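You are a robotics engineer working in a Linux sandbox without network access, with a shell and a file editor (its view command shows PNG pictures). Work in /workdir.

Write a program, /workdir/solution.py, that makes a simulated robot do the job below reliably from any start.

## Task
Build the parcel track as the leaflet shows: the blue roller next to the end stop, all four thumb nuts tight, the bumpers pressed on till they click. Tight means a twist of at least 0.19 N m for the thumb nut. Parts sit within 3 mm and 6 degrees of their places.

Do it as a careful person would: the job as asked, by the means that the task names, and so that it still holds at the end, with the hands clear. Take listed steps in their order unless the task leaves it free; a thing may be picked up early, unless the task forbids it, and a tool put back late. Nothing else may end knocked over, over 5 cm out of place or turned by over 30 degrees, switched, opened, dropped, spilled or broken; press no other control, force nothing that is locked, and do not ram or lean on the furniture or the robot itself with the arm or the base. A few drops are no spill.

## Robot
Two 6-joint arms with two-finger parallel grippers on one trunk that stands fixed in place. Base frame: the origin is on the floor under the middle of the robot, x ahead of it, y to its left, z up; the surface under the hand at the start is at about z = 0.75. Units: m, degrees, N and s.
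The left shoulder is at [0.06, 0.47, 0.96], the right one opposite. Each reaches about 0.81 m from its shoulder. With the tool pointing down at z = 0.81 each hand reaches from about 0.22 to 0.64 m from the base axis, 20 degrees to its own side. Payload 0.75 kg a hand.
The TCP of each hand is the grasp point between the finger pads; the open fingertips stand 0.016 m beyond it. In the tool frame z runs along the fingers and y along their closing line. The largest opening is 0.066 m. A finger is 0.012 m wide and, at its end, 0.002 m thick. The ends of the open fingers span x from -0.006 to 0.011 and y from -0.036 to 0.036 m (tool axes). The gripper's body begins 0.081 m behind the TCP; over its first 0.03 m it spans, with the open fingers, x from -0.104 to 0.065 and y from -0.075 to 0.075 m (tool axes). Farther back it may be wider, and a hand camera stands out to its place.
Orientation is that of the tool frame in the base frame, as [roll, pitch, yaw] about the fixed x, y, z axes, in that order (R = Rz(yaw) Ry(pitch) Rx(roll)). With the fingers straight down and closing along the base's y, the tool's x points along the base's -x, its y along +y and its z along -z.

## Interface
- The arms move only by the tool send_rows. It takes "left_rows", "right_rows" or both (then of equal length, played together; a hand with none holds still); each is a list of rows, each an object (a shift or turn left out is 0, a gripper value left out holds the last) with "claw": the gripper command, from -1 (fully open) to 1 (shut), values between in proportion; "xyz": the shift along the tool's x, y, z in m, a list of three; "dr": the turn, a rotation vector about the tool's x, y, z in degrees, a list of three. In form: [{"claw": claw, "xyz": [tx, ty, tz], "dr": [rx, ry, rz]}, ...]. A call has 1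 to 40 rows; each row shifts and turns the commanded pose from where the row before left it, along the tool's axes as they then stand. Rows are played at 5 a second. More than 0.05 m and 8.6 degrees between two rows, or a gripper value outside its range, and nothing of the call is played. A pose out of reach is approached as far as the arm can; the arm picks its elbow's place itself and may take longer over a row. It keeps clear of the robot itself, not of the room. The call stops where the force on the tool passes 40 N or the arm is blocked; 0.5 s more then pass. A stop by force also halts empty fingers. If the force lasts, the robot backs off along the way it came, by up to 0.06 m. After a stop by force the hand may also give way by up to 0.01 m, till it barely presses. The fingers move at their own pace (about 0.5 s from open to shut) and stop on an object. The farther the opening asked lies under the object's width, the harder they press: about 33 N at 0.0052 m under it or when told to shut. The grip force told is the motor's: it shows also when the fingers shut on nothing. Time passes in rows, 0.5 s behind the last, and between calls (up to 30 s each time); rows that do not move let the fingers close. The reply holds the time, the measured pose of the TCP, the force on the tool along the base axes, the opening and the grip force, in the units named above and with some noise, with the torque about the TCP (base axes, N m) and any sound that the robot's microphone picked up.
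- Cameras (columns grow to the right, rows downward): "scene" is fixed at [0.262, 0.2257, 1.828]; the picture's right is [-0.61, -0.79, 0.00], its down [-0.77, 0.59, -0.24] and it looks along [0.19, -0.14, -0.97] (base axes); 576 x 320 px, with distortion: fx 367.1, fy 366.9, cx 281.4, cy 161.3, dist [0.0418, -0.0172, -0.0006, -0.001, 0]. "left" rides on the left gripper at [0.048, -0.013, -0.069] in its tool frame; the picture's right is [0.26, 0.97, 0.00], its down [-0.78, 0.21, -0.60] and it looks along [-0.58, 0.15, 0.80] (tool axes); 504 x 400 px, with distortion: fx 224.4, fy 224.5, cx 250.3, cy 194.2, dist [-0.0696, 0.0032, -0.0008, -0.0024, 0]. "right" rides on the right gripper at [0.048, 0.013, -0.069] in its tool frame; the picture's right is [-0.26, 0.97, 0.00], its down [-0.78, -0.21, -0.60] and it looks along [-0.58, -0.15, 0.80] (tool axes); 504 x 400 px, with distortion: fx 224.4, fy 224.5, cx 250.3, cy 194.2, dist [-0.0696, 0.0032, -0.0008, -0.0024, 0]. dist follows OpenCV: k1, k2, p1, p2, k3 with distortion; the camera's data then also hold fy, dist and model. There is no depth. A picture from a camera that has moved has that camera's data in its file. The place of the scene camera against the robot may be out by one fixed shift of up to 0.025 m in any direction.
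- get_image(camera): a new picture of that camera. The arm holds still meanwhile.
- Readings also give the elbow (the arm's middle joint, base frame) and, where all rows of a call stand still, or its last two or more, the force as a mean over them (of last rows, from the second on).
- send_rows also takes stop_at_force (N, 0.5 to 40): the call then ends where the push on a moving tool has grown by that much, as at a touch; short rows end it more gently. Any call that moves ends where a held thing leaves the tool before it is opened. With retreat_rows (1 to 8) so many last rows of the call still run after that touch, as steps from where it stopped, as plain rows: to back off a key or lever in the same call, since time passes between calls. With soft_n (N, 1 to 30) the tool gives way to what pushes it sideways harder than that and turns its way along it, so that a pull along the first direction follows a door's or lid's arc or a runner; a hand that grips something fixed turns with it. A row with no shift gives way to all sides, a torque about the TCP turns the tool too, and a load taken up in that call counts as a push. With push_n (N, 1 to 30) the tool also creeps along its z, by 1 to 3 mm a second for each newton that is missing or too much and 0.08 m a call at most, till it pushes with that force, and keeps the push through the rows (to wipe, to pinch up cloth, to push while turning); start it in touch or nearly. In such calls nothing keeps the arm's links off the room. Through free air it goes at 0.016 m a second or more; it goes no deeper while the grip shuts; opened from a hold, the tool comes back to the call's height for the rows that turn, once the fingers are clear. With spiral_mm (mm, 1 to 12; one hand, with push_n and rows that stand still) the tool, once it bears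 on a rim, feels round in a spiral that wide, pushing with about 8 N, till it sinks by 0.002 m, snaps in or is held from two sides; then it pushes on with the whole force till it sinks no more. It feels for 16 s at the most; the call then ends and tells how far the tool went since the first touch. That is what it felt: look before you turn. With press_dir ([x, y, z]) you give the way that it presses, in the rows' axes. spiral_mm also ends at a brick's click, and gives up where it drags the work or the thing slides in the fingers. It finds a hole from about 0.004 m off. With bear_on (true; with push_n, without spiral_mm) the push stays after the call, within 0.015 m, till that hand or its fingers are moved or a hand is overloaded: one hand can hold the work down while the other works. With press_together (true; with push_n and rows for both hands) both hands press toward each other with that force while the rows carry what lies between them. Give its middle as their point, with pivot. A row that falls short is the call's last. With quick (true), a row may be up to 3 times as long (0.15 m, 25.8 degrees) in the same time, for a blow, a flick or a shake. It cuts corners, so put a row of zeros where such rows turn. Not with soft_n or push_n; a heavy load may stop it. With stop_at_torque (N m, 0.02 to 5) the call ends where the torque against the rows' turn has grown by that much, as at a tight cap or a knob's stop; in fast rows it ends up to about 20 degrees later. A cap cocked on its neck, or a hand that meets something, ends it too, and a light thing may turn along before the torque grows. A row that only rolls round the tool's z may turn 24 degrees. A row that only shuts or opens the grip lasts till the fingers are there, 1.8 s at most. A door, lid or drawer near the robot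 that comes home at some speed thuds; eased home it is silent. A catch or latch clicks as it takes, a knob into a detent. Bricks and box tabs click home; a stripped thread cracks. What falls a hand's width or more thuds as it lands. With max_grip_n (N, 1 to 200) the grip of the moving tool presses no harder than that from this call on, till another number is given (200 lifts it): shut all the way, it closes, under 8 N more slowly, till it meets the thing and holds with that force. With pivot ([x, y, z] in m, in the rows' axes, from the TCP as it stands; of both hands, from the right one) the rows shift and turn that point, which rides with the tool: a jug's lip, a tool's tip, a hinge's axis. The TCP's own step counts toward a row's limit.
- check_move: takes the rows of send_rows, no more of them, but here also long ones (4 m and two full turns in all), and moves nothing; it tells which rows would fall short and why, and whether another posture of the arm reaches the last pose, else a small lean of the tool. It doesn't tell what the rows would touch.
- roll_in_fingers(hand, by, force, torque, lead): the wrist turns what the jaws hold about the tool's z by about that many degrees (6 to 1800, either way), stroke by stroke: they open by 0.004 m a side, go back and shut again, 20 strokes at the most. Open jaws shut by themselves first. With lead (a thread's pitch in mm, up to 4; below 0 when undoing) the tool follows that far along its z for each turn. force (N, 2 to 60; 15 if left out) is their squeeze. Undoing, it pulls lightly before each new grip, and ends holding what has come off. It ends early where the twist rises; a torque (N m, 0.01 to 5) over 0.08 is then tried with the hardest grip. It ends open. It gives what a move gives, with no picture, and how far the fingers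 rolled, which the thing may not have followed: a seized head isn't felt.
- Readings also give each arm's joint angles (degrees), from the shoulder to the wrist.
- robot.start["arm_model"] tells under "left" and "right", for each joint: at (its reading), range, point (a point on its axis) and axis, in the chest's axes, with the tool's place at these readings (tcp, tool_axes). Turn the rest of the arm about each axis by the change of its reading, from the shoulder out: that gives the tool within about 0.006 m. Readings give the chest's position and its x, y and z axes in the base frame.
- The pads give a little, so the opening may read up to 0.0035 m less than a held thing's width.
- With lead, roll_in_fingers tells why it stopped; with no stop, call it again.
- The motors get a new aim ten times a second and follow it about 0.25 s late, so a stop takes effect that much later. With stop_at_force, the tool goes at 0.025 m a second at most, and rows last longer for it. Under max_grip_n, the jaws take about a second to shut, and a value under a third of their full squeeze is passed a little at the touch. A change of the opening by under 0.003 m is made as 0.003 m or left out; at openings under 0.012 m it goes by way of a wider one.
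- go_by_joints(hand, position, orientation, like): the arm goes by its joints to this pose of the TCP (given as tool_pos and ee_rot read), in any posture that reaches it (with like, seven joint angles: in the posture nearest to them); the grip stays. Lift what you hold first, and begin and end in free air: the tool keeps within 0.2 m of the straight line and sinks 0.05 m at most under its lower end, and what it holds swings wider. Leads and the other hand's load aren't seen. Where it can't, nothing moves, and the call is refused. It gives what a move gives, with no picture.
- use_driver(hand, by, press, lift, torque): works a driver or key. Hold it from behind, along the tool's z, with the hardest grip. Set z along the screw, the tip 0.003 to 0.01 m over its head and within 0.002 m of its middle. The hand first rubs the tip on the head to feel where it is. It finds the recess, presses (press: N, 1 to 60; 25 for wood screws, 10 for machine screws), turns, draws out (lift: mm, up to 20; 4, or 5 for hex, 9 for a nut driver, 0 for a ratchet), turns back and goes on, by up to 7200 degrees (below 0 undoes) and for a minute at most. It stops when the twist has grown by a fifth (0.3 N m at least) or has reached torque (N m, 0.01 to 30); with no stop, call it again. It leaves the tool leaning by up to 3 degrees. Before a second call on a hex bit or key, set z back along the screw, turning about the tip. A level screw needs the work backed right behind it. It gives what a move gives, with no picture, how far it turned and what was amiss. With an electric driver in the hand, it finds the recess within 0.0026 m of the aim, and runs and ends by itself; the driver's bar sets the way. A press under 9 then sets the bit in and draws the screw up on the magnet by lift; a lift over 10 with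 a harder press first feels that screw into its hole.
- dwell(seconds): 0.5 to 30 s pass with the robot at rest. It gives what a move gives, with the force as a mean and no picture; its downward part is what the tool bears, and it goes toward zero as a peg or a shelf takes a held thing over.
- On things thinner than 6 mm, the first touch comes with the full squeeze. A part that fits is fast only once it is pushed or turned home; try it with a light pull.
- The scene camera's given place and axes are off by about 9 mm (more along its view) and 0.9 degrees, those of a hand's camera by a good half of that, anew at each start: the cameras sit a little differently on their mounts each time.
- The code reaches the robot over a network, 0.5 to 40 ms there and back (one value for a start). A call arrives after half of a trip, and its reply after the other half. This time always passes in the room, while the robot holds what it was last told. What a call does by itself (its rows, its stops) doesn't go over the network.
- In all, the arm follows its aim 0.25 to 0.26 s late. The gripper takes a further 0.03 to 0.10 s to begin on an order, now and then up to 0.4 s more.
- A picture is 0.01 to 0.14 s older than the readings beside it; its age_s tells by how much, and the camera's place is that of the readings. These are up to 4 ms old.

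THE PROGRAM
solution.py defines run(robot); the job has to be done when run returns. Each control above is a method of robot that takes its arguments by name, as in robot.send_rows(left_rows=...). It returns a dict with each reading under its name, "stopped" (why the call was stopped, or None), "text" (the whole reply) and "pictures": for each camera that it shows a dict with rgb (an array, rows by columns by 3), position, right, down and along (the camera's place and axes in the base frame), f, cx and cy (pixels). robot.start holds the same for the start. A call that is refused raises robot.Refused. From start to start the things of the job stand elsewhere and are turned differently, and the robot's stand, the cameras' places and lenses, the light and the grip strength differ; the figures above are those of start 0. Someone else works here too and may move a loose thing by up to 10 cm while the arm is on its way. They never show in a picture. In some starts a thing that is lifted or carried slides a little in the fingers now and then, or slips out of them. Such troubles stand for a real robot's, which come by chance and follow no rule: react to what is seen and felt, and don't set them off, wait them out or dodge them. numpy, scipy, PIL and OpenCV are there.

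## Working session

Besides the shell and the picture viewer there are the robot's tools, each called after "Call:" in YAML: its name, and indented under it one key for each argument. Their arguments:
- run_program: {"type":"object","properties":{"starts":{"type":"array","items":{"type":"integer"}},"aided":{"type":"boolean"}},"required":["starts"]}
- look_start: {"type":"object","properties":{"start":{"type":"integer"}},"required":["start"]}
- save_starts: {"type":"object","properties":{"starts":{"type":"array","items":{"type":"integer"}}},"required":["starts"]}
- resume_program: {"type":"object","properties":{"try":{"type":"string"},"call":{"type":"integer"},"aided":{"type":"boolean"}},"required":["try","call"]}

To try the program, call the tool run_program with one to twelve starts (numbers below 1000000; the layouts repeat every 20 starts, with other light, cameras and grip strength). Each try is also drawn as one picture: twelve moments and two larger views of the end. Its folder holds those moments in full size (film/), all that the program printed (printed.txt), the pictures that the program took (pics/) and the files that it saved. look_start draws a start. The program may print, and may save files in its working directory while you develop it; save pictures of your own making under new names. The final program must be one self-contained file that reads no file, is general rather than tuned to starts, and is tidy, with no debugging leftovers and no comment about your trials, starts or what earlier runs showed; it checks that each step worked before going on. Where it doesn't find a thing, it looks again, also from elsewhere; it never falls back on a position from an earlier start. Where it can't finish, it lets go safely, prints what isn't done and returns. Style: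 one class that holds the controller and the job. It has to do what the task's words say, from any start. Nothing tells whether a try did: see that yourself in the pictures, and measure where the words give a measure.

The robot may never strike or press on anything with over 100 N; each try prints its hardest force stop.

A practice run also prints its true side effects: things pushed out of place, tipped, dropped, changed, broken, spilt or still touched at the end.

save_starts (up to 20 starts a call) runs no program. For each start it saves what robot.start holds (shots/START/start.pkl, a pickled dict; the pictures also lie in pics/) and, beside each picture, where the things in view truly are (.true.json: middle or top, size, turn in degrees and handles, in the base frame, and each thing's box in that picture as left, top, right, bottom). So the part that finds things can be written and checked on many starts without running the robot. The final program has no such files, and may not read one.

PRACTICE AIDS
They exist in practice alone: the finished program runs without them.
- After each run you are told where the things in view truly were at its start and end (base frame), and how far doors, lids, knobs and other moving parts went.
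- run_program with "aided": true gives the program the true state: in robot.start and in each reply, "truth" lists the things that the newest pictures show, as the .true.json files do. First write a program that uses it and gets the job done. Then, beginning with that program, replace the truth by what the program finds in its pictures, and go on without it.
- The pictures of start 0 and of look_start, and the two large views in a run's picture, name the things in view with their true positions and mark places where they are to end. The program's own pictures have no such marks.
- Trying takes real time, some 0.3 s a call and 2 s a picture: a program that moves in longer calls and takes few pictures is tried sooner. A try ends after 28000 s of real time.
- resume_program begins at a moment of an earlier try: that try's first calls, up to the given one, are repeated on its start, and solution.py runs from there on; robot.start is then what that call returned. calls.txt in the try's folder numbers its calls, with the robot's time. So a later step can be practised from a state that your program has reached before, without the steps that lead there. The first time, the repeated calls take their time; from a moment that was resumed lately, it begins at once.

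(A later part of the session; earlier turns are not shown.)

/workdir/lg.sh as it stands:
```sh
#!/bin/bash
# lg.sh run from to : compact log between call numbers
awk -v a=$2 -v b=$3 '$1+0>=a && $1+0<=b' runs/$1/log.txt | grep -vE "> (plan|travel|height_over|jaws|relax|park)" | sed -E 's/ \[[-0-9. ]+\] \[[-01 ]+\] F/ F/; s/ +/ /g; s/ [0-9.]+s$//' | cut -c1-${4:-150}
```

Call:
run_program:
  starts: [180,181,182,183,184,185,186,187,188,189,190,191]

```text
start 180: the program ran to its end; ended at 2015 s after 878 calls; force stops 0; side effects: none; picture: runs/045_start180/film.png
truly, at the start (base frame, m): steel roller middle [0.549, 0.395, 0.771], turned 0.0 degrees; steel roller middle [0.345, 0.395, 0.771], turned 0.0 degrees; steel roller middle [0.6, 0.395, 0.771], turned 0.0 degrees; steel roller middle [0.396, 0.395, 0.771], turned 0.0 degrees; steel roller middle [0.651, 0.395, 0.771], turned 0.0 degrees; steel roller middle [0.498, 0.395, 0.771], turned 0.0 degrees; brake roller middle [0.447, 0.395, 0.771], turned 0.0 degrees; end stop middle [0.5, -0.33, 0.789], turned -90.0 degrees; side guide middle [0.422, 0.05, 0.765], turned -90.0 degrees; side guide middle [0.318, 0.04, 0.765], turned -94.0 degrees; entry bumper middle [0.621, -0.211, 0.769], turned -15.0 degrees; thumb nut middle [0.53, -0.2, 0.767], turned -90.0 degrees; thumb nut middle [0.53, -0.262, 0.767], turned -90.0 degrees; entry bumper middle [0.615, -0.262, 0.769], turned -90.0 degrees; thumb nut middle [0.455, -0.2, 0.767], turned -90.0 degrees; thumb nut middle [0.435, -0.286, 0.767], turned 40.0 degrees
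truly, at the end (base frame, m): steel roller middle [0.56, 0.106, 0.796], turned -90.0 degrees; steel roller middle [0.559, 0.015, 0.796], turned -90.0 degrees; steel roller middle [0.559, 0.152, 0.796], turned -90.0 degrees; steel roller middle [0.561, -0.032, 0.796], turned -90.0 degrees; steel roller middle [0.559, 0.199, 0.796], turned -90.0 degrees; steel roller middle [0.561, 0.06, 0.796], turned -90.0 degrees; brake roller middle [0.561, -0.077, 0.796], turned 90.0 degrees; end stop middle [0.561, -0.122, 0.809], turned -90.0 degrees; side guide middle [0.637, 0.061, 0.811], turned -90.0 degrees; side guide middle [0.484, 0.06, 0.811], turned -90.0 degrees; entry bumper middle [0.635, 0.245, 0.815], turned 11.0 degrees; thumb nut middle [0.484, -0.055, 0.827], turned -63.0 degrees; thumb nut middle [0.636, 0.176, 0.827], turned -17.0 degrees; entry bumper middle [0.483, 0.244, 0.815], turned -50.0 degrees; thumb nut middle [0.636, -0.054, 0.827], turned -21.0 degrees; thumb nut middle [0.484, 0.175, 0.827], turned 68.0 degrees
all done

start 181: the program ran to its end; ended at 2259 s after 995 calls; force stops 0; side effects: none; picture: runs/045_start181/film.png
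truly, at the start (base frame, m): steel roller middle [0.549, 0.245, 0.771], turned 0.0 degrees; steel roller middle [0.345, 0.245, 0.771], turned 0.0 degrees; steel roller middle [0.6, 0.245, 0.771], turned 0.0 degrees; steel roller middle [0.396, 0.245, 0.771], turned 0.0 degrees; steel roller middle [0.651, 0.245, 0.771], turned 0.0 degrees; steel roller middle [0.498, 0.245, 0.771], turned 0.0 degrees; brake roller middle [0.447, 0.245, 0.771], turned 0.0 degrees; end stop middle [0.5, -0.48, 0.789], turned -90.0 degrees; side guide middle [0.422, -0.1, 0.765], turned -90.0 degrees; side guide middle [0.337, -0.092, 0.765], turned 97.0 degrees; entry bumper middle [0.615, -0.35, 0.769], turned -90.0 degrees; thumb nut middle [0.53, -0.35, 0.767], turned -90.0 degrees; thumb nut middle [0.53, -0.412, 0.767], turned -90.0 degrees; entry bumper middle [0.615, -0.412, 0.769], turned -90.0 degrees; thumb nut middle [0.455, -0.35, 0.767], turned -90.0 degrees; thumb nut middle [0.426, -0.443, 0.767], turned 25.0 degrees
truly, at the end (base frame, m): steel roller middle [0.556, -0.09, 0.796], turned 90.0 degrees; steel roller middle [0.558, 0.001, 0.796], turned -90.0 degrees; steel roller middle [0.556, -0.136, 0.796], turned 90.0 degrees; steel roller middle [0.556, -0.044, 0.796], turned -90.0 degrees; steel roller middle [0.557, -0.182, 0.796], turned 90.0 degrees; steel roller middle [0.557, 0.047, 0.796], turned -90.0 degrees; brake roller middle [0.558, -0.228, 0.796], turned 90.0 degrees; end stop middle [0.558, -0.272, 0.809], turned -90.0 degrees; side guide middle [0.633, -0.091, 0.811], turned -90.0 degrees; side guide middle [0.48, -0.091, 0.811], turned 90.0 degrees; entry bumper middle [0.632, 0.094, 0.815], turned -16.0 degrees; thumb nut middle [0.481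, -0.205, 0.827], turned -62.0 degrees; thumb nut middle [0.632, 0.025, 0.827], turned -55.0 degrees; entry bumper middle [0.48, 0.094, 0.815], turned -88.0 degrees; thumb nut middle [0.633, -0.205, 0.827], turned -163.0 degrees; thumb nut middle [0.48, 0.025, 0.827], turned 116.0 degrees
all done

start 182: the program ran to its end; ended at 2268 s after 1069 calls; force stops 0; side effects: none; picture: runs/045_start182/film.png
truly, at the start (base frame, m): steel roller middle [0.599, 0.295, 0.771], turned 0.0 degrees; steel roller middle [0.395, 0.295, 0.771], turned 0.0 degrees; steel roller middle [0.65, 0.295, 0.771], turned 0.0 degrees; steel roller middle [0.446, 0.295, 0.771], turned 0.0 degrees; steel roller middle [0.701, 0.295, 0.771], turned 0.0 degrees; steel roller middle [0.548, 0.295, 0.771], turned 0.0 degrees; brake roller middle [0.497, 0.295, 0.771], turned 0.0 degrees; end stop middle [0.55, -0.43, 0.789], turned -90.0 degrees; side guide middle [0.472, -0.05, 0.765], turned -90.0 degrees; side guide middle [0.416, -0.03, 0.765], turned -90.0 degrees; entry bumper middle [0.665, -0.3, 0.769], turned -90.0 degrees; thumb nut middle [0.58, -0.3, 0.767], turned -90.0 degrees; thumb nut middle [0.58, -0.362, 0.767], turned -90.0 degrees; entry bumper middle [0.665, -0.362, 0.769], turned -90.0 degrees; thumb nut middle [0.505, -0.3, 0.767], turned -90.0 degrees; thumb nut middle [0.489, -0.384, 0.767], turned -19.0 degrees
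truly, at the end (base frame, m): steel roller middle [0.61, -0.039, 0.796], turned -90.0 degrees; steel roller middle [0.609, 0.052, 0.796], turned -90.0 degrees; steel roller middle [0.611, -0.086, 0.796], turned -90.0 degrees; steel roller middle [0.612, 0.006, 0.796], turned -90.0 degrees; steel roller middle [0.611, -0.131, 0.796], turned -90.0 degrees; steel roller middle [0.611, 0.098, 0.796], turned -90.0 degrees; brake roller middle [0.611, -0.178, 0.796], turned -90.0 degrees; end stop middle [0.611, -0.222, 0.809], turned -90.0 degrees; side guide middle [0.687, -0.041, 0.811], turned -90.0 degrees; side guide middle [0.534, -0.039, 0.811], turned -90.0 degrees; entry bumper middle [0.686, 0.144, 0.815], turned -3.0 degrees; thumb nut middle [0.534, -0.155, 0.827], turned -61.0 degrees; thumb nut middle [0.686, 0.075, 0.827], turned -21.0 degrees; entry bumper middle [0.534, 0.144, 0.815], turned -40.0 degrees; thumb nut middle [0.686, -0.155, 0.827], turned -148.0 degrees; thumb nut middle [0.534, 0.075, 0.827], turned 15.0 degrees
all done

start 183: the program ran to its end; ended at 2186 s after 979 calls; force stops 0; side effects: none; picture: runs/045_start183/film.png
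truly, at the start (base frame, m): steel roller middle [0.549, 0.245, 0.771], turned 0.0 degrees; steel roller middle [0.345, 0.245, 0.771], turned 0.0 degrees; steel roller middle [0.6, 0.245, 0.771], turned 0.0 degrees; steel roller middle [0.396, 0.245, 0.771], turned 0.0 degrees; steel roller middle [0.651, 0.245, 0.771], turned 0.0 degrees; steel roller middle [0.498, 0.245, 0.771], turned 0.0 degrees; brake roller middle [0.447, 0.245, 0.771], turned 0.0 degrees; end stop middle [0.5, -0.48, 0.789], turned -90.0 degrees; side guide middle [0.422, -0.1, 0.765], turned -90.0 degrees; side guide middle [0.366, -0.08, 0.765], turned -90.0 degrees; entry bumper middle [0.615, -0.35, 0.769], turned -90.0 degrees; thumb nut middle [0.53, -0.35, 0.767], turned -90.0 degrees; thumb nut middle [0.53, -0.412, 0.767], turned -90.0 degrees; entry bumper middle [0.622, -0.461, 0.769], turned 98.0 degrees; thumb nut middle [0.455, -0.35, 0.767], turned -90.0 degrees; thumb nut middle [0.424, -0.431, 0.767], turned -93.0 degrees
truly, at the end (base frame, m): steel roller middle [0.559, -0.089, 0.796], turned 90.0 degrees; steel roller middle [0.558, 0.003, 0.796], turned -90.0 degrees; steel roller middle [0.559, -0.135, 0.796], turned 90.0 degrees; steel roller middle [0.559, -0.044, 0.796], turned -90.0 degrees; steel roller middle [0.556, -0.182, 0.796], turned 90.0 degrees; steel roller middle [0.559, 0.048, 0.796], turned -90.0 degrees; brake roller middle [0.559, -0.227, 0.796], turned 90.0 degrees; end stop middle [0.558, -0.272, 0.809], turned -90.0 degrees; side guide middle [0.635, -0.09, 0.811], turned -90.0 degrees; side guide middle [0.481, -0.09, 0.811], turned -90.0 degrees; entry bumper middle [0.634, 0.094, 0.815], turned -116.0 degrees; thumb nut middle [0.482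, -0.205, 0.827], turned -57.0 degrees; thumb nut middle [0.482, 0.025, 0.827], turned -24.0 degrees; entry bumper middle [0.482, 0.094, 0.815], turned -152.0 degrees; thumb nut middle [0.634, -0.205, 0.827], turned -160.0 degrees; thumb nut middle [0.634, 0.025, 0.827], turned 6.0 degrees
all done

start 184: the program ran to its end; ended at 1905 s after 849 calls; force stops 0; side effects: none; picture: runs/045_start184/film.png
truly, at the start (base frame, m): steel roller middle [0.499, 0.345, 0.771], turned 0.0 degrees; steel roller middle [0.295, 0.345, 0.771], turned 0.0 degrees; steel roller middle [0.55, 0.345, 0.771], turned 0.0 degrees; steel roller middle [0.346, 0.345, 0.771], turned 0.0 degrees; steel roller middle [0.601, 0.345, 0.771], turned 0.0 degrees; steel roller middle [0.448, 0.345, 0.771], turned 0.0 degrees; brake roller middle [0.397, 0.345, 0.771], turned 0.0 degrees; end stop middle [0.45, -0.38, 0.789], turned -90.0 degrees; side guide middle [0.372, 0.0, 0.765], turned -90.0 degrees; side guide middle [0.316, 0.02, 0.765], turned -90.0 degrees; entry bumper middle [0.565, -0.25, 0.769], turned -90.0 degrees; thumb nut middle [0.48, -0.25, 0.767], turned -90.0 degrees; thumb nut middle [0.48, -0.312, 0.767], turned -90.0 degrees; entry bumper middle [0.562, -0.3, 0.769], turned 101.0 degrees; thumb nut middle [0.405, -0.25, 0.767], turned -90.0 degrees; thumb nut middle [0.335, -0.327, 0.767], turned -102.0 degrees
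truly, at the end (base frame, m): steel roller middle [0.508, 0.055, 0.796], turned -90.0 degrees; steel roller middle [0.509, -0.036, 0.796], turned -90.0 degrees; steel roller middle [0.508, 0.101, 0.796], turned -90.0 degrees; steel roller middle [0.508, -0.083, 0.796], turned -90.0 degrees; steel roller middle [0.509, 0.148, 0.796], turned -90.0 degrees; steel roller middle [0.508, 0.01, 0.796], turned -90.0 degrees; brake roller middle [0.509, -0.128, 0.796], turned -90.0 degrees; end stop middle [0.507, -0.172, 0.809], turned -90.0 degrees; side guide middle [0.584, 0.01, 0.811], turned -90.0 degrees; side guide middle [0.431, 0.011, 0.811], turned -90.0 degrees; entry bumper middle [0.584, 0.193, 0.815], turned -62.0 degrees; thumb nut middle [0.431, -0.105, 0.827], turned -67.0 degrees; thumb nut middle [0.432, 0.125, 0.827], turned 10.0 degrees; entry bumper middle [0.432, 0.194, 0.815], turned 119.0 degrees; thumb nut middle [0.583, -0.106, 0.827], turned -147.0 degrees; thumb nut middle [0.584, 0.124, 0.827], turned -16.0 degrees
all done

start 185: the program ran to its end; ended at 2241 s after 1048 calls; force stops 0; side effects: none; picture: runs/045_start185/film.png
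truly, at the start (base frame, m): steel roller middle [0.599, 0.345, 0.771], turned 0.0 degrees; steel roller middle [0.395, 0.345, 0.771], turned 0.0 degrees; steel roller middle [0.65, 0.345, 0.771], turned 0.0 degrees; steel roller middle [0.446, 0.345, 0.771], turned 0.0 degrees; steel roller middle [0.701, 0.345, 0.771], turned 0.0 degrees; steel roller middle [0.548, 0.345, 0.771], turned 0.0 degrees; brake roller middle [0.497, 0.345, 0.771], turned 0.0 degrees; end stop middle [0.55, -0.38, 0.789], turned -90.0 degrees; side guide middle [0.472, 0.0, 0.765], turned -90.0 degrees; side guide middle [0.416, 0.02, 0.765], turned -90.0 degrees; entry bumper middle [0.665, -0.25, 0.769], turned -90.0 degrees; thumb nut middle [0.58, -0.25, 0.767], turned -90.0 degrees; thumb nut middle [0.58, -0.312, 0.767], turned -90.0 degrees; entry bumper middle [0.665, -0.312, 0.769], turned -90.0 degrees; thumb nut middle [0.505, -0.25, 0.767], turned -90.0 degrees; thumb nut middle [0.452, -0.327, 0.767], turned -167.0 degrees
truly, at the end (base frame, m): steel roller middle [0.61, 0.148, 0.796], turned -90.0 degrees; steel roller middle [0.609, 0.056, 0.796], turned -90.0 degrees; steel roller middle [0.61, -0.036, 0.796], turned -90.0 degrees; steel roller middle [0.611, 0.01, 0.796], turned -90.0 degrees; steel roller middle [0.611, -0.081, 0.796], turned -90.0 degrees; steel roller middle [0.611, 0.102, 0.796], turned -90.0 degrees; brake roller middle [0.61, -0.128, 0.796], turned -90.0 degrees; end stop middle [0.611, -0.172, 0.809], turned -90.0 degrees; side guide middle [0.687, 0.01, 0.811], turned -90.0 degrees; side guide middle [0.534, 0.01, 0.811], turned -90.0 degrees; entry bumper middle [0.685, 0.194, 0.815], turned -90.0 degrees; thumb nut middle [0.534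, -0.105, 0.827], turned -97.0 degrees; thumb nut middle [0.533, 0.125, 0.827], turned 5.0 degrees; entry bumper middle [0.533, 0.194, 0.815], turned -70.0 degrees; thumb nut middle [0.686, -0.105, 0.827], turned -9.0 degrees; thumb nut middle [0.685, 0.125, 0.827], turned -60.0 degrees
all done

start 186: the program ran to its end; ended at 1955 s after 862 calls; force stops 0; side effects: none; picture: runs/045_start186/film.png
truly, at the start (base frame, m): steel roller middle [0.499, 0.395, 0.771], turned 0.0 degrees; steel roller middle [0.295, 0.395, 0.771], turned 0.0 degrees; steel roller middle [0.55, 0.395, 0.771], turned 0.0 degrees; steel roller middle [0.346, 0.395, 0.771], turned 0.0 degrees; steel roller middle [0.601, 0.395, 0.771], turned 0.0 degrees; steel roller middle [0.448, 0.395, 0.771], turned 0.0 degrees; brake roller middle [0.397, 0.395, 0.771], turned 0.0 degrees; end stop middle [0.45, -0.33, 0.789], turned -90.0 degrees; side guide middle [0.372, 0.05, 0.765], turned -90.0 degrees; side guide middle [0.316, 0.07, 0.765], turned -90.0 degrees; entry bumper middle [0.565, -0.2, 0.769], turned -90.0 degrees; thumb nut middle [0.48, -0.2, 0.767], turned -90.0 degrees; thumb nut middle [0.48, -0.262, 0.767], turned -90.0 degrees; entry bumper middle [0.565, -0.262, 0.769], turned -90.0 degrees; thumb nut middle [0.405, -0.2, 0.767], turned -90.0 degrees; thumb nut middle [0.315, -0.275, 0.767], turned -66.0 degrees
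truly, at the end (base frame, m): steel roller middle [0.509, 0.106, 0.796], turned -91.0 degrees; steel roller middle [0.509, 0.014, 0.796], turned -90.0 degrees; steel roller middle [0.509, 0.152, 0.796], turned -90.0 degrees; steel roller middle [0.51, -0.032, 0.796], turned -90.0 degrees; steel roller middle [0.508, 0.198, 0.796], turned -90.0 degrees; steel roller middle [0.509, 0.06, 0.796], turned -91.0 degrees; brake roller middle [0.509, -0.078, 0.796], turned 90.0 degrees; end stop middle [0.509, -0.122, 0.809], turned -90.0 degrees; side guide middle [0.585, 0.059, 0.811], turned -90.0 degrees; side guide middle [0.433, 0.061, 0.811], turned -90.0 degrees; entry bumper middle [0.586, 0.244, 0.815], turned -28.0 degrees; thumb nut middle [0.584, -0.055, 0.827], turned -140.0 degrees; thumb nut middle [0.433, 0.175, 0.827], turned 0.0 degrees; entry bumper middle [0.434, 0.244, 0.815], turned -102.0 degrees; thumb nut middle [0.432, -0.055, 0.827], turned -70.0 degrees; thumb nut middle [0.585, 0.175, 0.827], turned 16.0 degrees
all done

start 187: the program ran to its end; ended at 1900 s after 829 calls; force stops 0; side effects: none; picture: runs/045_start187/film.png
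truly, at the start (base frame, m): steel roller middle [0.449, 0.295, 0.771], turned 0.0 degrees; steel roller middle [0.245, 0.295, 0.771], turned 0.0 degrees; steel roller middle [0.5, 0.295, 0.771], turned 0.0 degrees; steel roller middle [0.296, 0.295, 0.771], turned 0.0 degrees; steel roller middle [0.551, 0.295, 0.771], turned 0.0 degrees; steel roller middle [0.398, 0.295, 0.771], turned 0.0 degrees; brake roller middle [0.347, 0.295, 0.771], turned 0.0 degrees; end stop middle [0.4, -0.43, 0.789], turned -90.0 degrees; side guide middle [0.322, -0.05, 0.765], turned -90.0 degrees; side guide middle [0.234, -0.07, 0.765], turned -83.0 degrees; entry bumper middle [0.515, -0.3, 0.769], turned -90.0 degrees; thumb nut middle [0.43, -0.3, 0.767], turned -90.0 degrees; thumb nut middle [0.432, -0.385, 0.767], turned 170.0 degrees; entry bumper middle [0.515, -0.362, 0.769], turned -90.0 degrees; thumb nut middle [0.355, -0.3, 0.767], turned -90.0 degrees; thumb nut middle [0.321, -0.382, 0.767], turned 34.0 degrees
truly, at the end (base frame, m): steel roller middle [0.46, 0.052, 0.796], turned -90.0 degrees; steel roller middle [0.46, -0.04, 0.796], turned -90.0 degrees; steel roller middle [0.459, 0.099, 0.796], turned -90.0 degrees; steel roller middle [0.461, -0.086, 0.796], turned -90.0 degrees; steel roller middle [0.461, -0.132, 0.796], turned 90.0 degrees; steel roller middle [0.459, 0.006, 0.796], turned -90.0 degrees; brake roller middle [0.46, -0.178, 0.796], turned 90.0 degrees; end stop middle [0.46, -0.222, 0.809], turned -90.0 degrees; side guide middle [0.535, -0.04, 0.811], turned -90.0 degrees; side guide middle [0.384, -0.041, 0.811], turned -90.0 degrees; entry bumper middle [0.536, 0.144, 0.815], turned -50.0 degrees; thumb nut middle [0.383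, -0.155, 0.827], turned -58.0 degrees; thumb nut middle [0.536, 0.075, 0.827], turned -73.0 degrees; entry bumper middle [0.384, 0.144, 0.815], turned -136.0 degrees; thumb nut middle [0.535, -0.155, 0.827], turned -154.0 degrees; thumb nut middle [0.384, 0.075, 0.827], turned 37.0 degrees
all done

start 188: the program ran to its end; ended at 1978 s after 883 calls; force stops 0; side effects: none; picture: runs/045_start188/film.png
truly, at the start (base frame, m): steel roller middle [0.499, 0.295, 0.771], turned 0.0 degrees; steel roller middle [0.295, 0.295, 0.771], turned 0.0 degrees; steel roller middle [0.55, 0.295, 0.771], turned 0.0 degrees; steel roller middle [0.346, 0.295, 0.771], turned 0.0 degrees; steel roller middle [0.601, 0.295, 0.771], turned 0.0 degrees; steel roller middle [0.448, 0.295, 0.771], turned 0.0 degrees; brake roller middle [0.397, 0.295, 0.771], turned 0.0 degrees; end stop middle [0.45, -0.43, 0.789], turned -90.0 degrees; side guide middle [0.372, -0.05, 0.765], turned -90.0 degrees; side guide middle [0.314, 0.014, 0.765], turned -88.0 degrees; entry bumper middle [0.565, -0.3, 0.769], turned -90.0 degrees; thumb nut middle [0.48, -0.3, 0.767], turned -90.0 degrees; thumb nut middle [0.484, -0.389, 0.767], turned 141.0 degrees; entry bumper middle [0.565, -0.362, 0.769], turned -90.0 degrees; thumb nut middle [0.405, -0.3, 0.767], turned -90.0 degrees; thumb nut middle [0.405, -0.362, 0.767], turned -90.0 degrees
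truly, at the end (base frame, m): steel roller middle [0.509, 0.052, 0.796], turned -90.0 degrees; steel roller middle [0.512, -0.04, 0.796], turned -90.0 degrees; steel roller middle [0.51, 0.098, 0.796], turned -90.0 degrees; steel roller middle [0.512, -0.086, 0.796], turned -90.0 degrees; steel roller middle [0.511, -0.131, 0.796], turned 90.0 degrees; steel roller middle [0.51, 0.007, 0.796], turned -90.0 degrees; brake roller middle [0.509, -0.177, 0.796], turned 90.0 degrees; end stop middle [0.511, -0.222, 0.809], turned -90.0 degrees; side guide middle [0.586, -0.039, 0.811], turned -90.0 degrees; side guide middle [0.433, -0.04, 0.811], turned -90.0 degrees; entry bumper middle [0.586, 0.144, 0.815], turned -112.0 degrees; thumb nut middle [0.434, -0.155, 0.827], turned -58.0 degrees; thumb nut middle [0.434, 0.075, 0.827], turned -121.0 degrees; entry bumper middle [0.434, 0.144, 0.815], turned -105.0 degrees; thumb nut middle [0.586, -0.155, 0.827], turned -12.0 degrees; thumb nut middle [0.586, 0.075, 0.827], turned -73.0 degrees
all done

start 189: the program ran to its end; ended at 1976 s after 863 calls; force stops 0; side effects: none; picture: runs/045_start189/film.png
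truly, at the start (base frame, m): steel roller middle [0.499, 0.345, 0.771], turned 0.0 degrees; steel roller middle [0.295, 0.345, 0.771], turned 0.0 degrees; steel roller middle [0.55, 0.345, 0.771], turned 0.0 degrees; steel roller middle [0.346, 0.345, 0.771], turned 0.0 degrees; steel roller middle [0.601, 0.345, 0.771], turned 0.0 degrees; steel roller middle [0.448, 0.345, 0.771], turned 0.0 degrees; brake roller middle [0.397, 0.345, 0.771], turned 0.0 degrees; end stop middle [0.45, -0.38, 0.789], turned -90.0 degrees; side guide middle [0.372, 0.0, 0.765], turned -90.0 degrees; side guide middle [0.316, 0.02, 0.765], turned -90.0 degrees; entry bumper middle [0.565, -0.25, 0.769], turned -90.0 degrees; thumb nut middle [0.48, -0.25, 0.767], turned -90.0 degrees; thumb nut middle [0.48, -0.312, 0.767], turned -90.0 degrees; entry bumper middle [0.557, -0.319, 0.769], turned -178.0 degrees; thumb nut middle [0.405, -0.25, 0.767], turned -90.0 degrees; thumb nut middle [0.319, -0.36, 0.767], turned 166.0 degrees
truly, at the end (base frame, m): steel roller middle [0.51, 0.056, 0.796], turned -90.0 degrees; steel roller middle [0.51, -0.036, 0.796], turned -90.0 degrees; steel roller middle [0.509, 0.102, 0.796], turned -90.0 degrees; steel roller middle [0.51, -0.082, 0.796], turned -90.0 degrees; steel roller middle [0.509, 0.149, 0.796], turned -90.0 degrees; steel roller middle [0.51, 0.01, 0.796], turned -90.0 degrees; brake roller middle [0.51, -0.127, 0.796], turned 90.0 degrees; end stop middle [0.51, -0.172, 0.809], turned -90.0 degrees; side guide middle [0.585, 0.01, 0.811], turned -90.0 degrees; side guide middle [0.433, 0.011, 0.811], turned -90.0 degrees; entry bumper middle [0.586, 0.194, 0.815], turned -63.0 degrees; thumb nut middle [0.433, -0.105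, 0.827], turned -61.0 degrees; thumb nut middle [0.586, 0.125, 0.827], turned -47.0 degrees; entry bumper middle [0.434, 0.194, 0.815], turned -133.0 degrees; thumb nut middle [0.585, -0.105, 0.827], turned -156.0 degrees; thumb nut middle [0.434, 0.125, 0.827], turned -111.0 degrees
all done

start 190: the program ran to its end; ended at 2171 s after 927 calls; force stops 0; side effects: none; picture: runs/045_start190/film.png
truly, at the start (base frame, m): steel roller middle [0.449, 0.395, 0.771], turned 0.0 degrees; steel roller middle [0.245, 0.395, 0.771], turned 0.0 degrees; steel roller middle [0.5, 0.395, 0.771], turned 0.0 degrees; steel roller middle [0.296, 0.395, 0.771], turned 0.0 degrees; steel roller middle [0.551, 0.395, 0.771], turned 0.0 degrees; steel roller middle [0.398, 0.395, 0.771], turned 0.0 degrees; brake roller middle [0.347, 0.395, 0.771], turned 0.0 degrees; end stop middle [0.4, -0.33, 0.789], turned -90.0 degrees; side guide middle [0.322, 0.05, 0.765], turned -90.0 degrees; side guide middle [0.247, 0.03, 0.765], turned -88.0 degrees; entry bumper middle [0.515, -0.2, 0.769], turned -90.0 degrees; thumb nut middle [0.43, -0.2, 0.767], turned -90.0 degrees; thumb nut middle [0.43, -0.262, 0.767], turned -90.0 degrees; entry bumper middle [0.518, -0.31, 0.769], turned 176.0 degrees; thumb nut middle [0.355, -0.2, 0.767], turned -90.0 degrees; thumb nut middle [0.272, -0.288, 0.767], turned 25.0 degrees
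truly, at the end (base frame, m): steel roller middle [0.461, 0.106, 0.796], turned -90.0 degrees; steel roller middle [0.459, 0.014, 0.796], turned -90.0 degrees; steel roller middle [0.459, 0.152, 0.796], turned -90.0 degrees; steel roller middle [0.461, -0.032, 0.796], turned -90.0 degrees; steel roller middle [0.46, 0.198, 0.796], turned -90.0 degrees; steel roller middle [0.46, 0.06, 0.796], turned -90.0 degrees; brake roller middle [0.459, -0.079, 0.796], turned -90.0 degrees; end stop middle [0.46, -0.122, 0.809], turned -90.0 degrees; side guide middle [0.536, 0.059, 0.811], turned -90.0 degrees; side guide middle [0.383, 0.061, 0.811], turned -90.0 degrees; entry bumper middle [0.536, 0.244, 0.815], turned -105.0 degrees; thumb nut middle [0.384, -0.055, 0.827], turned -66.0 degrees; thumb nut middle [0.536, 0.175, 0.827], turned -37.0 degrees; entry bumper middle [0.384, 0.244, 0.815], turned 145.0 degrees; thumb nut middle [0.536, -0.055, 0.827], turned -48.0 degrees; thumb nut middle [0.384, 0.175, 0.827], turned 50.0 degrees
all done

start 191: the program ran to its end; ended at 2314 s after 1038 calls; force stops 0; side effects: none; picture: runs/045_start191/film.png
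truly, at the start (base frame, m): steel roller middle [0.599, 0.295, 0.771], turned 0.0 degrees; steel roller middle [0.395, 0.295, 0.771], turned 0.0 degrees; steel roller middle [0.65, 0.295, 0.771], turned 0.0 degrees; steel roller middle [0.446, 0.295, 0.771], turned 0.0 degrees; steel roller middle [0.701, 0.295, 0.771], turned 0.0 degrees; steel roller middle [0.548, 0.295, 0.771], turned 0.0 degrees; brake roller middle [0.497, 0.295, 0.771], turned 0.0 degrees; end stop middle [0.55, -0.43, 0.789], turned -90.0 degrees; side guide middle [0.472, -0.05, 0.765], turned -90.0 degrees; side guide middle [0.388, -0.034, 0.765], turned -98.0 degrees; entry bumper middle [0.665, -0.3, 0.769], turned -90.0 degrees; thumb nut middle [0.58, -0.3, 0.767], turned -90.0 degrees; thumb nut middle [0.58, -0.362, 0.767], turned -90.0 degrees; entry bumper middle [0.665, -0.362, 0.769], turned -90.0 degrees; thumb nut middle [0.505, -0.3, 0.767], turned -90.0 degrees; thumb nut middle [0.401, -0.332, 0.767], turned -12.0 degrees
truly, at the end (base frame, m): steel roller middle [0.61, -0.04, 0.796], turned -90.0 degrees; steel roller middle [0.609, 0.053, 0.796], turned -90.0 degrees; steel roller middle [0.611, -0.086, 0.796], turned 90.0 degrees; steel roller middle [0.61, 0.006, 0.796], turned -90.0 degrees; steel roller middle [0.609, -0.132, 0.796], turned 90.0 degrees; steel roller middle [0.609, 0.099, 0.796], turned -90.0 degrees; brake roller middle [0.608, -0.178, 0.796], turned 90.0 degrees; end stop middle [0.61, -0.222, 0.809], turned -90.0 degrees; side guide middle [0.687, -0.04, 0.811], turned -90.0 degrees; side guide middle [0.533, -0.04, 0.811], turned -90.0 degrees; entry bumper middle [0.686, 0.144, 0.815], turned -118.0 degrees; thumb nut middle [0.533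, -0.155, 0.827], turned -67.0 degrees; thumb nut middle [0.534, 0.075, 0.827], turned -8.0 degrees; entry bumper middle [0.534, 0.144, 0.815], turned -51.0 degrees; thumb nut middle [0.685, -0.155, 0.827], turned 179.0 degrees; thumb nut middle [0.686, 0.075, 0.827], turned 7.0 degrees
all done
```

```bash
cd /workdir && cp final.py solution.py && rm -rf src_bak12 && cp -r src src_bak12 && ./sm.py 045 && cat sn.py | head -30 && ./sn.py 045
```

```text
== 180 st5+24 st6+29 st4+30 st3+25 st2+25 st1+29 bl1+38 st1+27 gu1+35 gu2+27 nu3+153 nu1+85 nu2+123 nu4+101 bu2+45 bu1+44
    * shifted 1 197st
== 181 st5+24 st6+26 st4+25 st3+37 st2+41 st1+39 bl1+38 st1+26 gu1+36 
   FAIL@334 10 guide the right arm was stopped: the held thing left the tool [fit_long, fetch, pick, glide, drive, drive, send, send]
    gu2+44 nu4+110 nu2+87 nu1+213 nu3+107 bu2+55 bu1+49
    * the held thing left the tool; the commanded pose i 1 334
== 182 st5+26 st6+29 st3+29 st4+46 st2+38 st1+39 bl1+44 st1+30 gu2+36 gu1+32 nu4+166 nu2+89 nu1+230 nu3+106 bu2+49 bu1+42
== 183 st5+30 st6+24 st4+28 st3+45 st2+41 st1+39 bl1+41 st1+24 gu1+36 gu2+27 nu3+97 nu1+86 nu4+208 nu2+107 bu1+55 bu2+53
== 184 st5+26 st6+25 st4+25 st3+29 st2+26 st1+30 bl1+38 st1+26 gu1+37 gu2+26 nu4+115 nu3+90 nu2+113 nu1+103 bu2+51 bu1+51
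== 185 st5+26 st6+25 st3+25 st4+27 st2+38 st1+40 bl1+39 st1+45 gu2+48 gu1+41 nu1+179 nu3+92 nu4+150 
   FAIL@836 14 nut nut 2 is not where it was [fit_nut, take, pick, seize, refute]
    nu2+138 bu2+51 bu1+46
    * shifted 2 191st 255bl
== 186 st5+25 st6+25 st4+22 st2+26 st3+25 st1+26 bl1+41 st1+56 gu2+22 gu1+24 
   FAIL@335 11 nut nut 3 is not where it was [fit_nut, take, pick, seize, refute]
    nu4+149 nu1+87 nu3+106 nu2+99 bu2+51 bu1+42
    * shifted 2 331nu 566nu
== 187 st3+26 st4+26 st2+25 st6+24 st5+25 st1+36 bl1+46 st1+25 gu1+23 gu2+28 nu2+86 nu1+88 
   FAIL@506 13 nut nut 3 is not where it was [fit_nut, take, pick, seize, refute]
    nu4+127 nu3+104 bu2+50 bu1+48
    * shifted 3 68st 165st 250st
== 188 st5+30 st6+25 st4+27 st3+27 st2+28 st1+43 bl1+43 st1+29 gu1+23 gu2+26 nu2+90 nu1+91 nu3+134 nu4+112 bu2+53 bu1+64
    * shifted 1 185st
== 189 st5+25 st6+24 st4+26 st3+30 st2+25 st1+27 bl1+37 st1+41 gu1+36 gu2+26 nu3+111 nu1+82 nu2+117 nu4+102 bu2+44 
   FAIL@810 16 bumper bumper 1 is not where it was [fit_bumper, take, pick, seize, refute]
    bu1+72
    * shifted 2 224bl 282gu
== 190 st5+29 st6+26 st4+25 st2+26 st3+26 st1+27 bl1+39 st1+34 gu1+22 
   FAIL@297 10 guide the left arm was stopped: the held thing left the tool [fit_long, thread, line_up, travel, drive, drive, send, send]
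    
   FAIL@317 10 guide neither hand can get at guide 2 [fit_long, fetch, rake]
    
   FAIL@338 10 guide neither hand can get at guide 2 [fit_long, fetch, rake]
    
   FAIL@356 10 guide neither hand can get at guide 2 [fit_long, fetch, rake]
    
   FAIL@374 10 guide neither hand can get at guide 2 [fit_long, fetch, rake]
    gu2+122 nu1+96 nu4+93 nu3+98 
   FAIL@709 14 nut nut 2 is not where it was [fit_nut, stand_up, pick, seize, refute]
    nu2+134 bu2+47 bu1+45
    * the held thing left the tool; the commanded pose i 1 297
    * the arm would meet the robot's body 1 706
    * shifted 1 736nu
== 191 st5+30 st6+26 st4+30 st3+45 st2+39 st1+51 bl1+45 st1+25 gu1+38 gu2+24 nu3+134 nu2+90 nu4+203 nu1+115 bu2+62 bu1+43
    * shifted 1 270bl
#!/usr/bin/env python3
# start_nut attempts: height miss/Fz after lowering, after the swing, and of the pull
import sys,glob,re
for d in sorted(glob.glob('/workdir/runs/%s_start*'%sys.argv[1])):
    L=open(d+'/log.txt').read().split('\n');out=[];dr=[];on=False
    for i,l in enumerate(L):
        if '> start_nut' in l: on=True;out.append('|')
        if '> screw' in l or 'FAIL' in l: on=False;out.append('OK' if 'screw' in l and 'FAIL' not in l else 'F')
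        m=re.search(r'drive \w \d+ \[\S+ \S+ (\S+)\|.*F \[(\S+), (\S+), (\S+)\]',l)
        if m: dr.append((float(m[1]),float(m[4])))
        if on and '> comes_up' in l: out.append('%.1f/%.0f>%.1f/%.0f'%(dr[-2]+dr[-1]))
    print(d[-3:],' '.join(out))
180 | 1.8/5>2.1/3 OK | 3.0/9>3.0/5 OK | 5.5/8>5.4/1 OK | 3.3/11>3.4/10 OK
181 F | 3.3/7>3.1/3 OK | 2.3/12>2.2/-4 OK | 2.2/7>2.6/4 OK | 2.4/6>2.1/3 OK
182 | 2.0/6>2.5/2 OK | 3.3/8>3.2/5 OK | 3.2/5>3.1/4 OK | 2.8/8>2.6/4 OK
183 | 1.5/9>1.9/4 OK | 2.5/9>2.5/11 OK | 2.2/6>2.6/4 OK | 2.5/11>2.5/4 OK
184 | 1.3/4>1.0/0 OK | 2.0/11>2.0/6 OK | 2.6/8>2.4/-1 OK | 3.2/12>3.1/-2 OK
185 | 1.6/5>1.1/1 OK | 2.8/10>2.8/4 OK | 2.8/6>2.5/6 OK F | 3.4/6>2.8/1 OK
186 F | 3.3/5>3.2/4 OK | 3.3/14>3.1/4 OK | 5.6/11>5.6/5 OK | 4.3/16>4.0/8 OK
187 | 2.4/8>2.4/5 OK | 3.8/13>3.5/11 OK F | 7.9/11>8.0/8 OK | 6.3/13>6.0/6 OK
188 | 2.3/6>2.4/6 OK | 2.1/5>2.0/-1 OK | 2.6/5>2.7/3 OK | 4.6/13>4.6/-2 OK
189 | 4.6/9>5.1/4 3.2/8>2.4/2 OK | 2.7/9>2.5/-1 OK | 2.0/6>2.0/2 OK | 3.5/11>3.4/0 OK F
190 F F F F F | 1.8/3>1.5/-1 OK | 2.6/8>2.6/-1 OK | 1.8/11>1.8/3 OK F | 2.9/9>2.9/0 OK
191 | 3.4/3>1.5/1 OK | 1.5/7>1.6/0 OK | 2.8/9>3.8/5 OK | 3.1/6>3.3/2 OK
```

View /workdir/runs/045_start191/film.png

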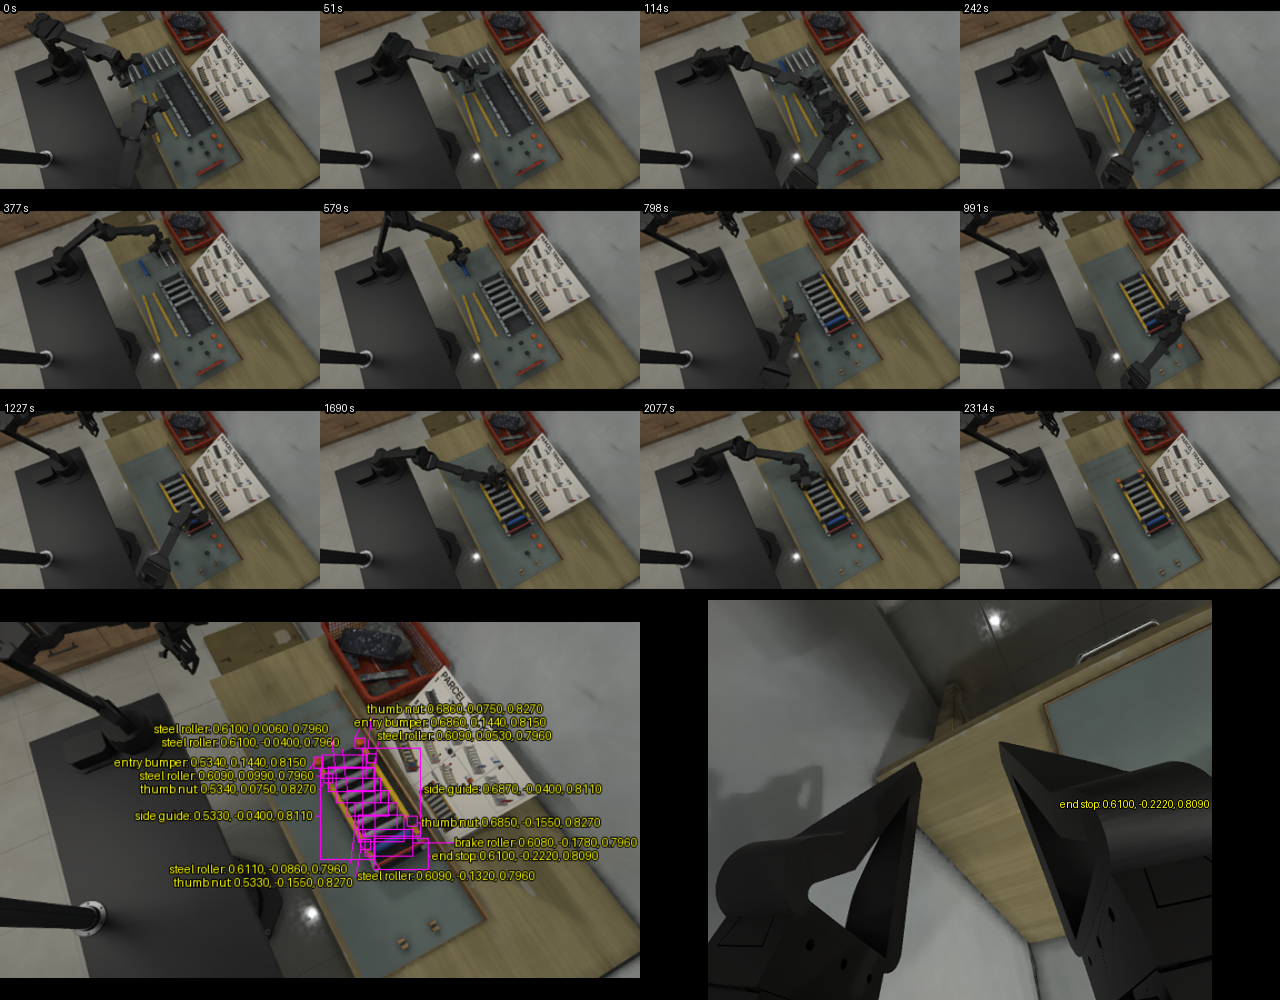

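```bash
cd /workdir && ./lg.sh 045_start190 288 400 190 | grep -vE "spot|nut|bumper| op | NO | face |frame ok" | cut -c1-200 | head -90
```

```text
288 570 drive l 6 [-0.2 -0.6 0.1|-0.2 0.1 -0.1] F [0.5, -0.6, -4.2]
288 570 > confirm left guide 1
289 570 v110 r guide 1 ok 0.75 168 [-0.5 0.1 0.7|-0.1 -0.2 -0.1] far 0.9
289 570 > sits guide 1
289 570 sits True [-0.7 0. 0.3 0.7 0.3 0.4]
290 577 drive r 26 [0.0 1.0 0.7|-0.2 -0.1 -0.0] F [3.7, -1.4, 0.2]
290 577 DONE guide 1 None
290 577 CHECKPOINT 09
290 577 STEP 10 guide [-0.076 0. 0.007] 0
290 577 > fit_long guide 2
290 577 > fetch guide 2
290 577 plan 1.4 grasp [-23. 0. 12.] tool z [ 0. 0. -1.] q [-66. 35. 94. -3. 49. 24.]
290 577 plan 3.2 grasp [-24. 0. 12.] tool z [-0.01 0.17 -0.98] q [ 67. 40. 86. 6. 43. -32.]
290 577 > pick left guide 2
290 577 > seize left guide 2
291 581 drive l 18 [1.0 -0.7 -0.2|0.1 -0.1 0.0] F [0.6, -0.3, 2.6]
292 581 v111 l guide 2 ok 1.00 204 [-0.5 -0.3 0.7|0.1 -0.0 0.2] far 1.1
292 581 > grip left guide 2
293 583 drive l 2 [1.0 -0.5 0.5|-0.0 0.2 0.1] F [0.0, -1.2, 3.2]
294 585 drive l 5 [0.7 0.2 -0.1|0.0 0.1 0.1] F [1.5, -1.5, 3.2]
296 588 drive l 4 [-2.3 2.0 -3.8|0.4 -0.1 0.1] F [0.1, -0.1, -5.9]
296 588 > thread left guide 2 0.0195
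296 588 > line_up left guide 2 0.0195
297 588 TEXT send_rows ['stopped in row 14 (left hand): the held thing left the tool; the commanded pose is now the measured one'] stopped in row 14 (left hand): the held thing left the tool
297 592 BELIEVE left [ 16.6 4. -18.4 -0.2 16.9 19. ]
297 592 FAIL 10 guide the left arm was stopped: stopped in row 14 (left hand): the held thing left the tool; the commanded pose is now the measured one ['fit_long', 'thread', 'line_up', 'tra
302 598 BELIEVE left [ 0. -0.7 -0.2 0. -0.2 0. ]
302 598 drive l 6 [1.5 -2.0 9.4|-1.0 -0.9 0.2] F [1.5, -1.3, -4.4]
303 604 BELIEVE left [ 0.3 -0.4 0.3 0. -0. 0.4]
303 604 drive l 26 [-1.3 -0.6 0.8|-0.4 -0.4 0.1] F [6.3, 2.5, 0.3]
304 605 BELIEVE left [-0.5 1. -0.7 0.2 0.2 -0.3]
304 605 > survey
305 605 v112 s guide 2 ok 0.96 139 [1.1 -0.4 -0.2|-0.0 -0.1 -0.3] far 0.3
305 605 STEP 10 guide [-0.076 0. 0.007] 1
305 605 > find_fallen_guides
306 605 > pin_down guide 2
306 605 v113 s guide 2 ok 0.97 121 [3.9 1.5 -13.5|-4.2 -11.0 -0.4] far 1.9
307 618 drive l 24 [-1.2 -0.9 -0.5|0.3 0.2 -0.4] F [-3.6, 6.7, 1.3]
308 618 v114 l guide 2 ok 1.00 354 [3.4 0.4 -17.8|2.2 8.8 -0.0] far 4.0
308 618 HOLES 0 [0.3619 0.0662 0.765 ] [0. 0. 1.] None
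308 618 > fit_long guide 2
308 618 > fetch guide 2
308 618 plan 4.0 grasp [-46. 0. 13.] tool z [ 0. 0.34 -0.94] q [ 53. 44. 70. 15. 50. -48.]
308 618 plan 4.0 grasp [-46. 0. 13.] tool z [-0. -0.34 -0.94] q [-42. 28. 98. -25. 41. 66.]
308 618 > rake guide 2
309 623 drive l 5 [1.0 0.2 0.8|-0.3 -0.1 0.0] F [0.3, -1.3, 2.4]
310 623 v115 l guide 2 ok 0.53 217 [-0.6 -0.1 0.5|-0.0 0.1 0.0] far 0.6
310 623 RAKE 4.456560915721341 left [-0.0025 0.0145 -0.0013] [ 0.4226 -0.0022 -0.9063] [-1. 0.0051 0. ]
311 633 drive l 25 [0.2 -0.2 0.7|-0.2 -0.1 -0.3] F [0.0, -0.7, 3.3]
312 633 v116 l guide 2 ok 0.64 48 [-0.5 0.1 1.1|0.0 0.4 -0.1] far 1.4
313 635 drive l 6 [1.3 -0.6 0.8|-0.2 -0.2 0.1] F [0.9, -1.9, 3.3]
314 636 drive l 1 [0.5 -0.0 0.1|0.0 -0.0 -0.4] F [-0.6, 1.2, 2.7]
315 638 drive l 5 [3.6 0.9 6.6|0.1 -0.5 -0.3] F [-4.0, 7.6, 12.6]
316 642 drive l 18 [-0.0 -0.6 0.2|-0.1 -0.2 0.1] F [3.5, -7.9, -4.7]
317 645 drive l 7 [-1.3 0.7 -2.1|0.5 -0.1 0.0] F [-0.2, 0.6, -4.6]
317 645 FAIL 10 guide neither hand can get at guide 2 ['fit_long', 'fetch', 'rake']
320 649 drive l 6 [0.3 1.9 -1.1|0.2 -0.2 0.3] F [0.5, -0.2, -4.4]
321 656 drive l 27 [0.8 0.0 1.6|0.1 -0.3 -0.1] F [5.5, 1.8, 0.1]
323 658 > survey
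324 658 v117 s guide 2 ok 0.96 131 [0.7 -0.5 -0.1|-0.0 -0.1 -0.2] far 0.2
324 658 STEP 10 guide [-0.076 0. 0.007] 2
324 658 > find_fallen_guides
325 658 > pin_down guide 2
325 658 v118 s guide 2 ok 0.98 122 [3.9 1.4 -13.7|-4.1 -10.5 -0.4] far 1.9
326 671 drive l 24 [-1.5 -0.2 1.1|0.2 -0.1 -0.3] F [-3.3, 5.8, 0.2]
327 671 v119 l guide 2 ok 1.00 356 [3.4 0.7 -17.7|2.1 8.3 -0.1] far 3.8
327 671 HOLES 0 [0.3616 0.0663 0.765 ] [0. 0. 1.] None
327 671 > fit_long guide 2
327 671 > fetch guide 2
327 671 plan 4.0 grasp [-46. 0. 13.] tool z [ 0. 0.34 -0.94] q [ 53. 44. 70. 15. 50. -48.]
327 671 plan 4.0 grasp [-46. 0. 13.] tool z [-0. -0.34 -0.94] q [-42. 28. 98. -25. 41. 66.]
327 671 > rake guide 2
328 676 drive l 5 [0.7 -0.0 1.2|-0.2 0.2 -0.1] F [0.6, -0.4, 2.5]
329 676 v120 l guide 2 ok 0.53 217 [-0.7 0.3 0.6|-0.0 -0.0 0.1] far 0.7
329 676 RAKE 4.45660357025532 left [-0.0025 0.0145 -0.0013] [ 0.4226 -0.002 -0.9063] [-1. 0.0048 0. ]
330 685 drive l 25 [0.4 -0.6 0.1|-0.2 -0.1 -0.1] F [0.7, -1.4, 2.9]
331 685 v121 l guide 2 ok 0.66 48 [-0.6 0.0 1.1|0.0 0.4 -0.1] far 1.4
332 688 drive l 6 [1.3 0.2 -0.1|0.0 -0.1 0.2] F [-0.7, 1.0, 2.3]
333 689 drive l 1 [0.8 -0.1 0.1|0.1 -0.1 -0.2] F [3.1, -5.5, -3.7]
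334 690 drive l 1 [0.8 -0.1 0.2|0.1 -0.1 -0.2] F [4.0, -6.3, -4.4]
335 690 drive l 1 [-0.1 -0.2 -0.1|0.1 -0.1 -0.2] F [4.3, -7.8, -3.7]
336 692 drive l 5 [0.5 -0.4 6.6|-0.0 -0.5 -0.1] F [-4.3, 6.9, 14.8]
337 697 drive l 17 [0.2 0.5 -1.2|0.0 0.2 0.1] F [2.7, -5.0, -4.0]
338 699 drive l 7 [-0.2 1.2 -1.7|0.3 -0.0 0.3] F [-0.1, -0.9, -5.5]
338 699 FAIL 10 guide neither hand can get at guide 2 ['fit_long', 'fetch', 'rake']
341 703 drive l 6 [-0.9 0.7 -0.8|0.0 0.1 -0.1] F [0.2, 0.5, -5.2]
342 710 drive l 27 [-0.0 -0.7 -0.8|-0.0 -0.1 -0.2] F [5.3, 2.4, -0.4]
344 712 > survey
345 712 v122 s guide 2 ok 0.96 133 [0.5 -0.5 -0.1|-0.0 -0.1 -0.2] far 0.2
345 712 STEP 10 guide [-0.076 0. 0.007] 3
```

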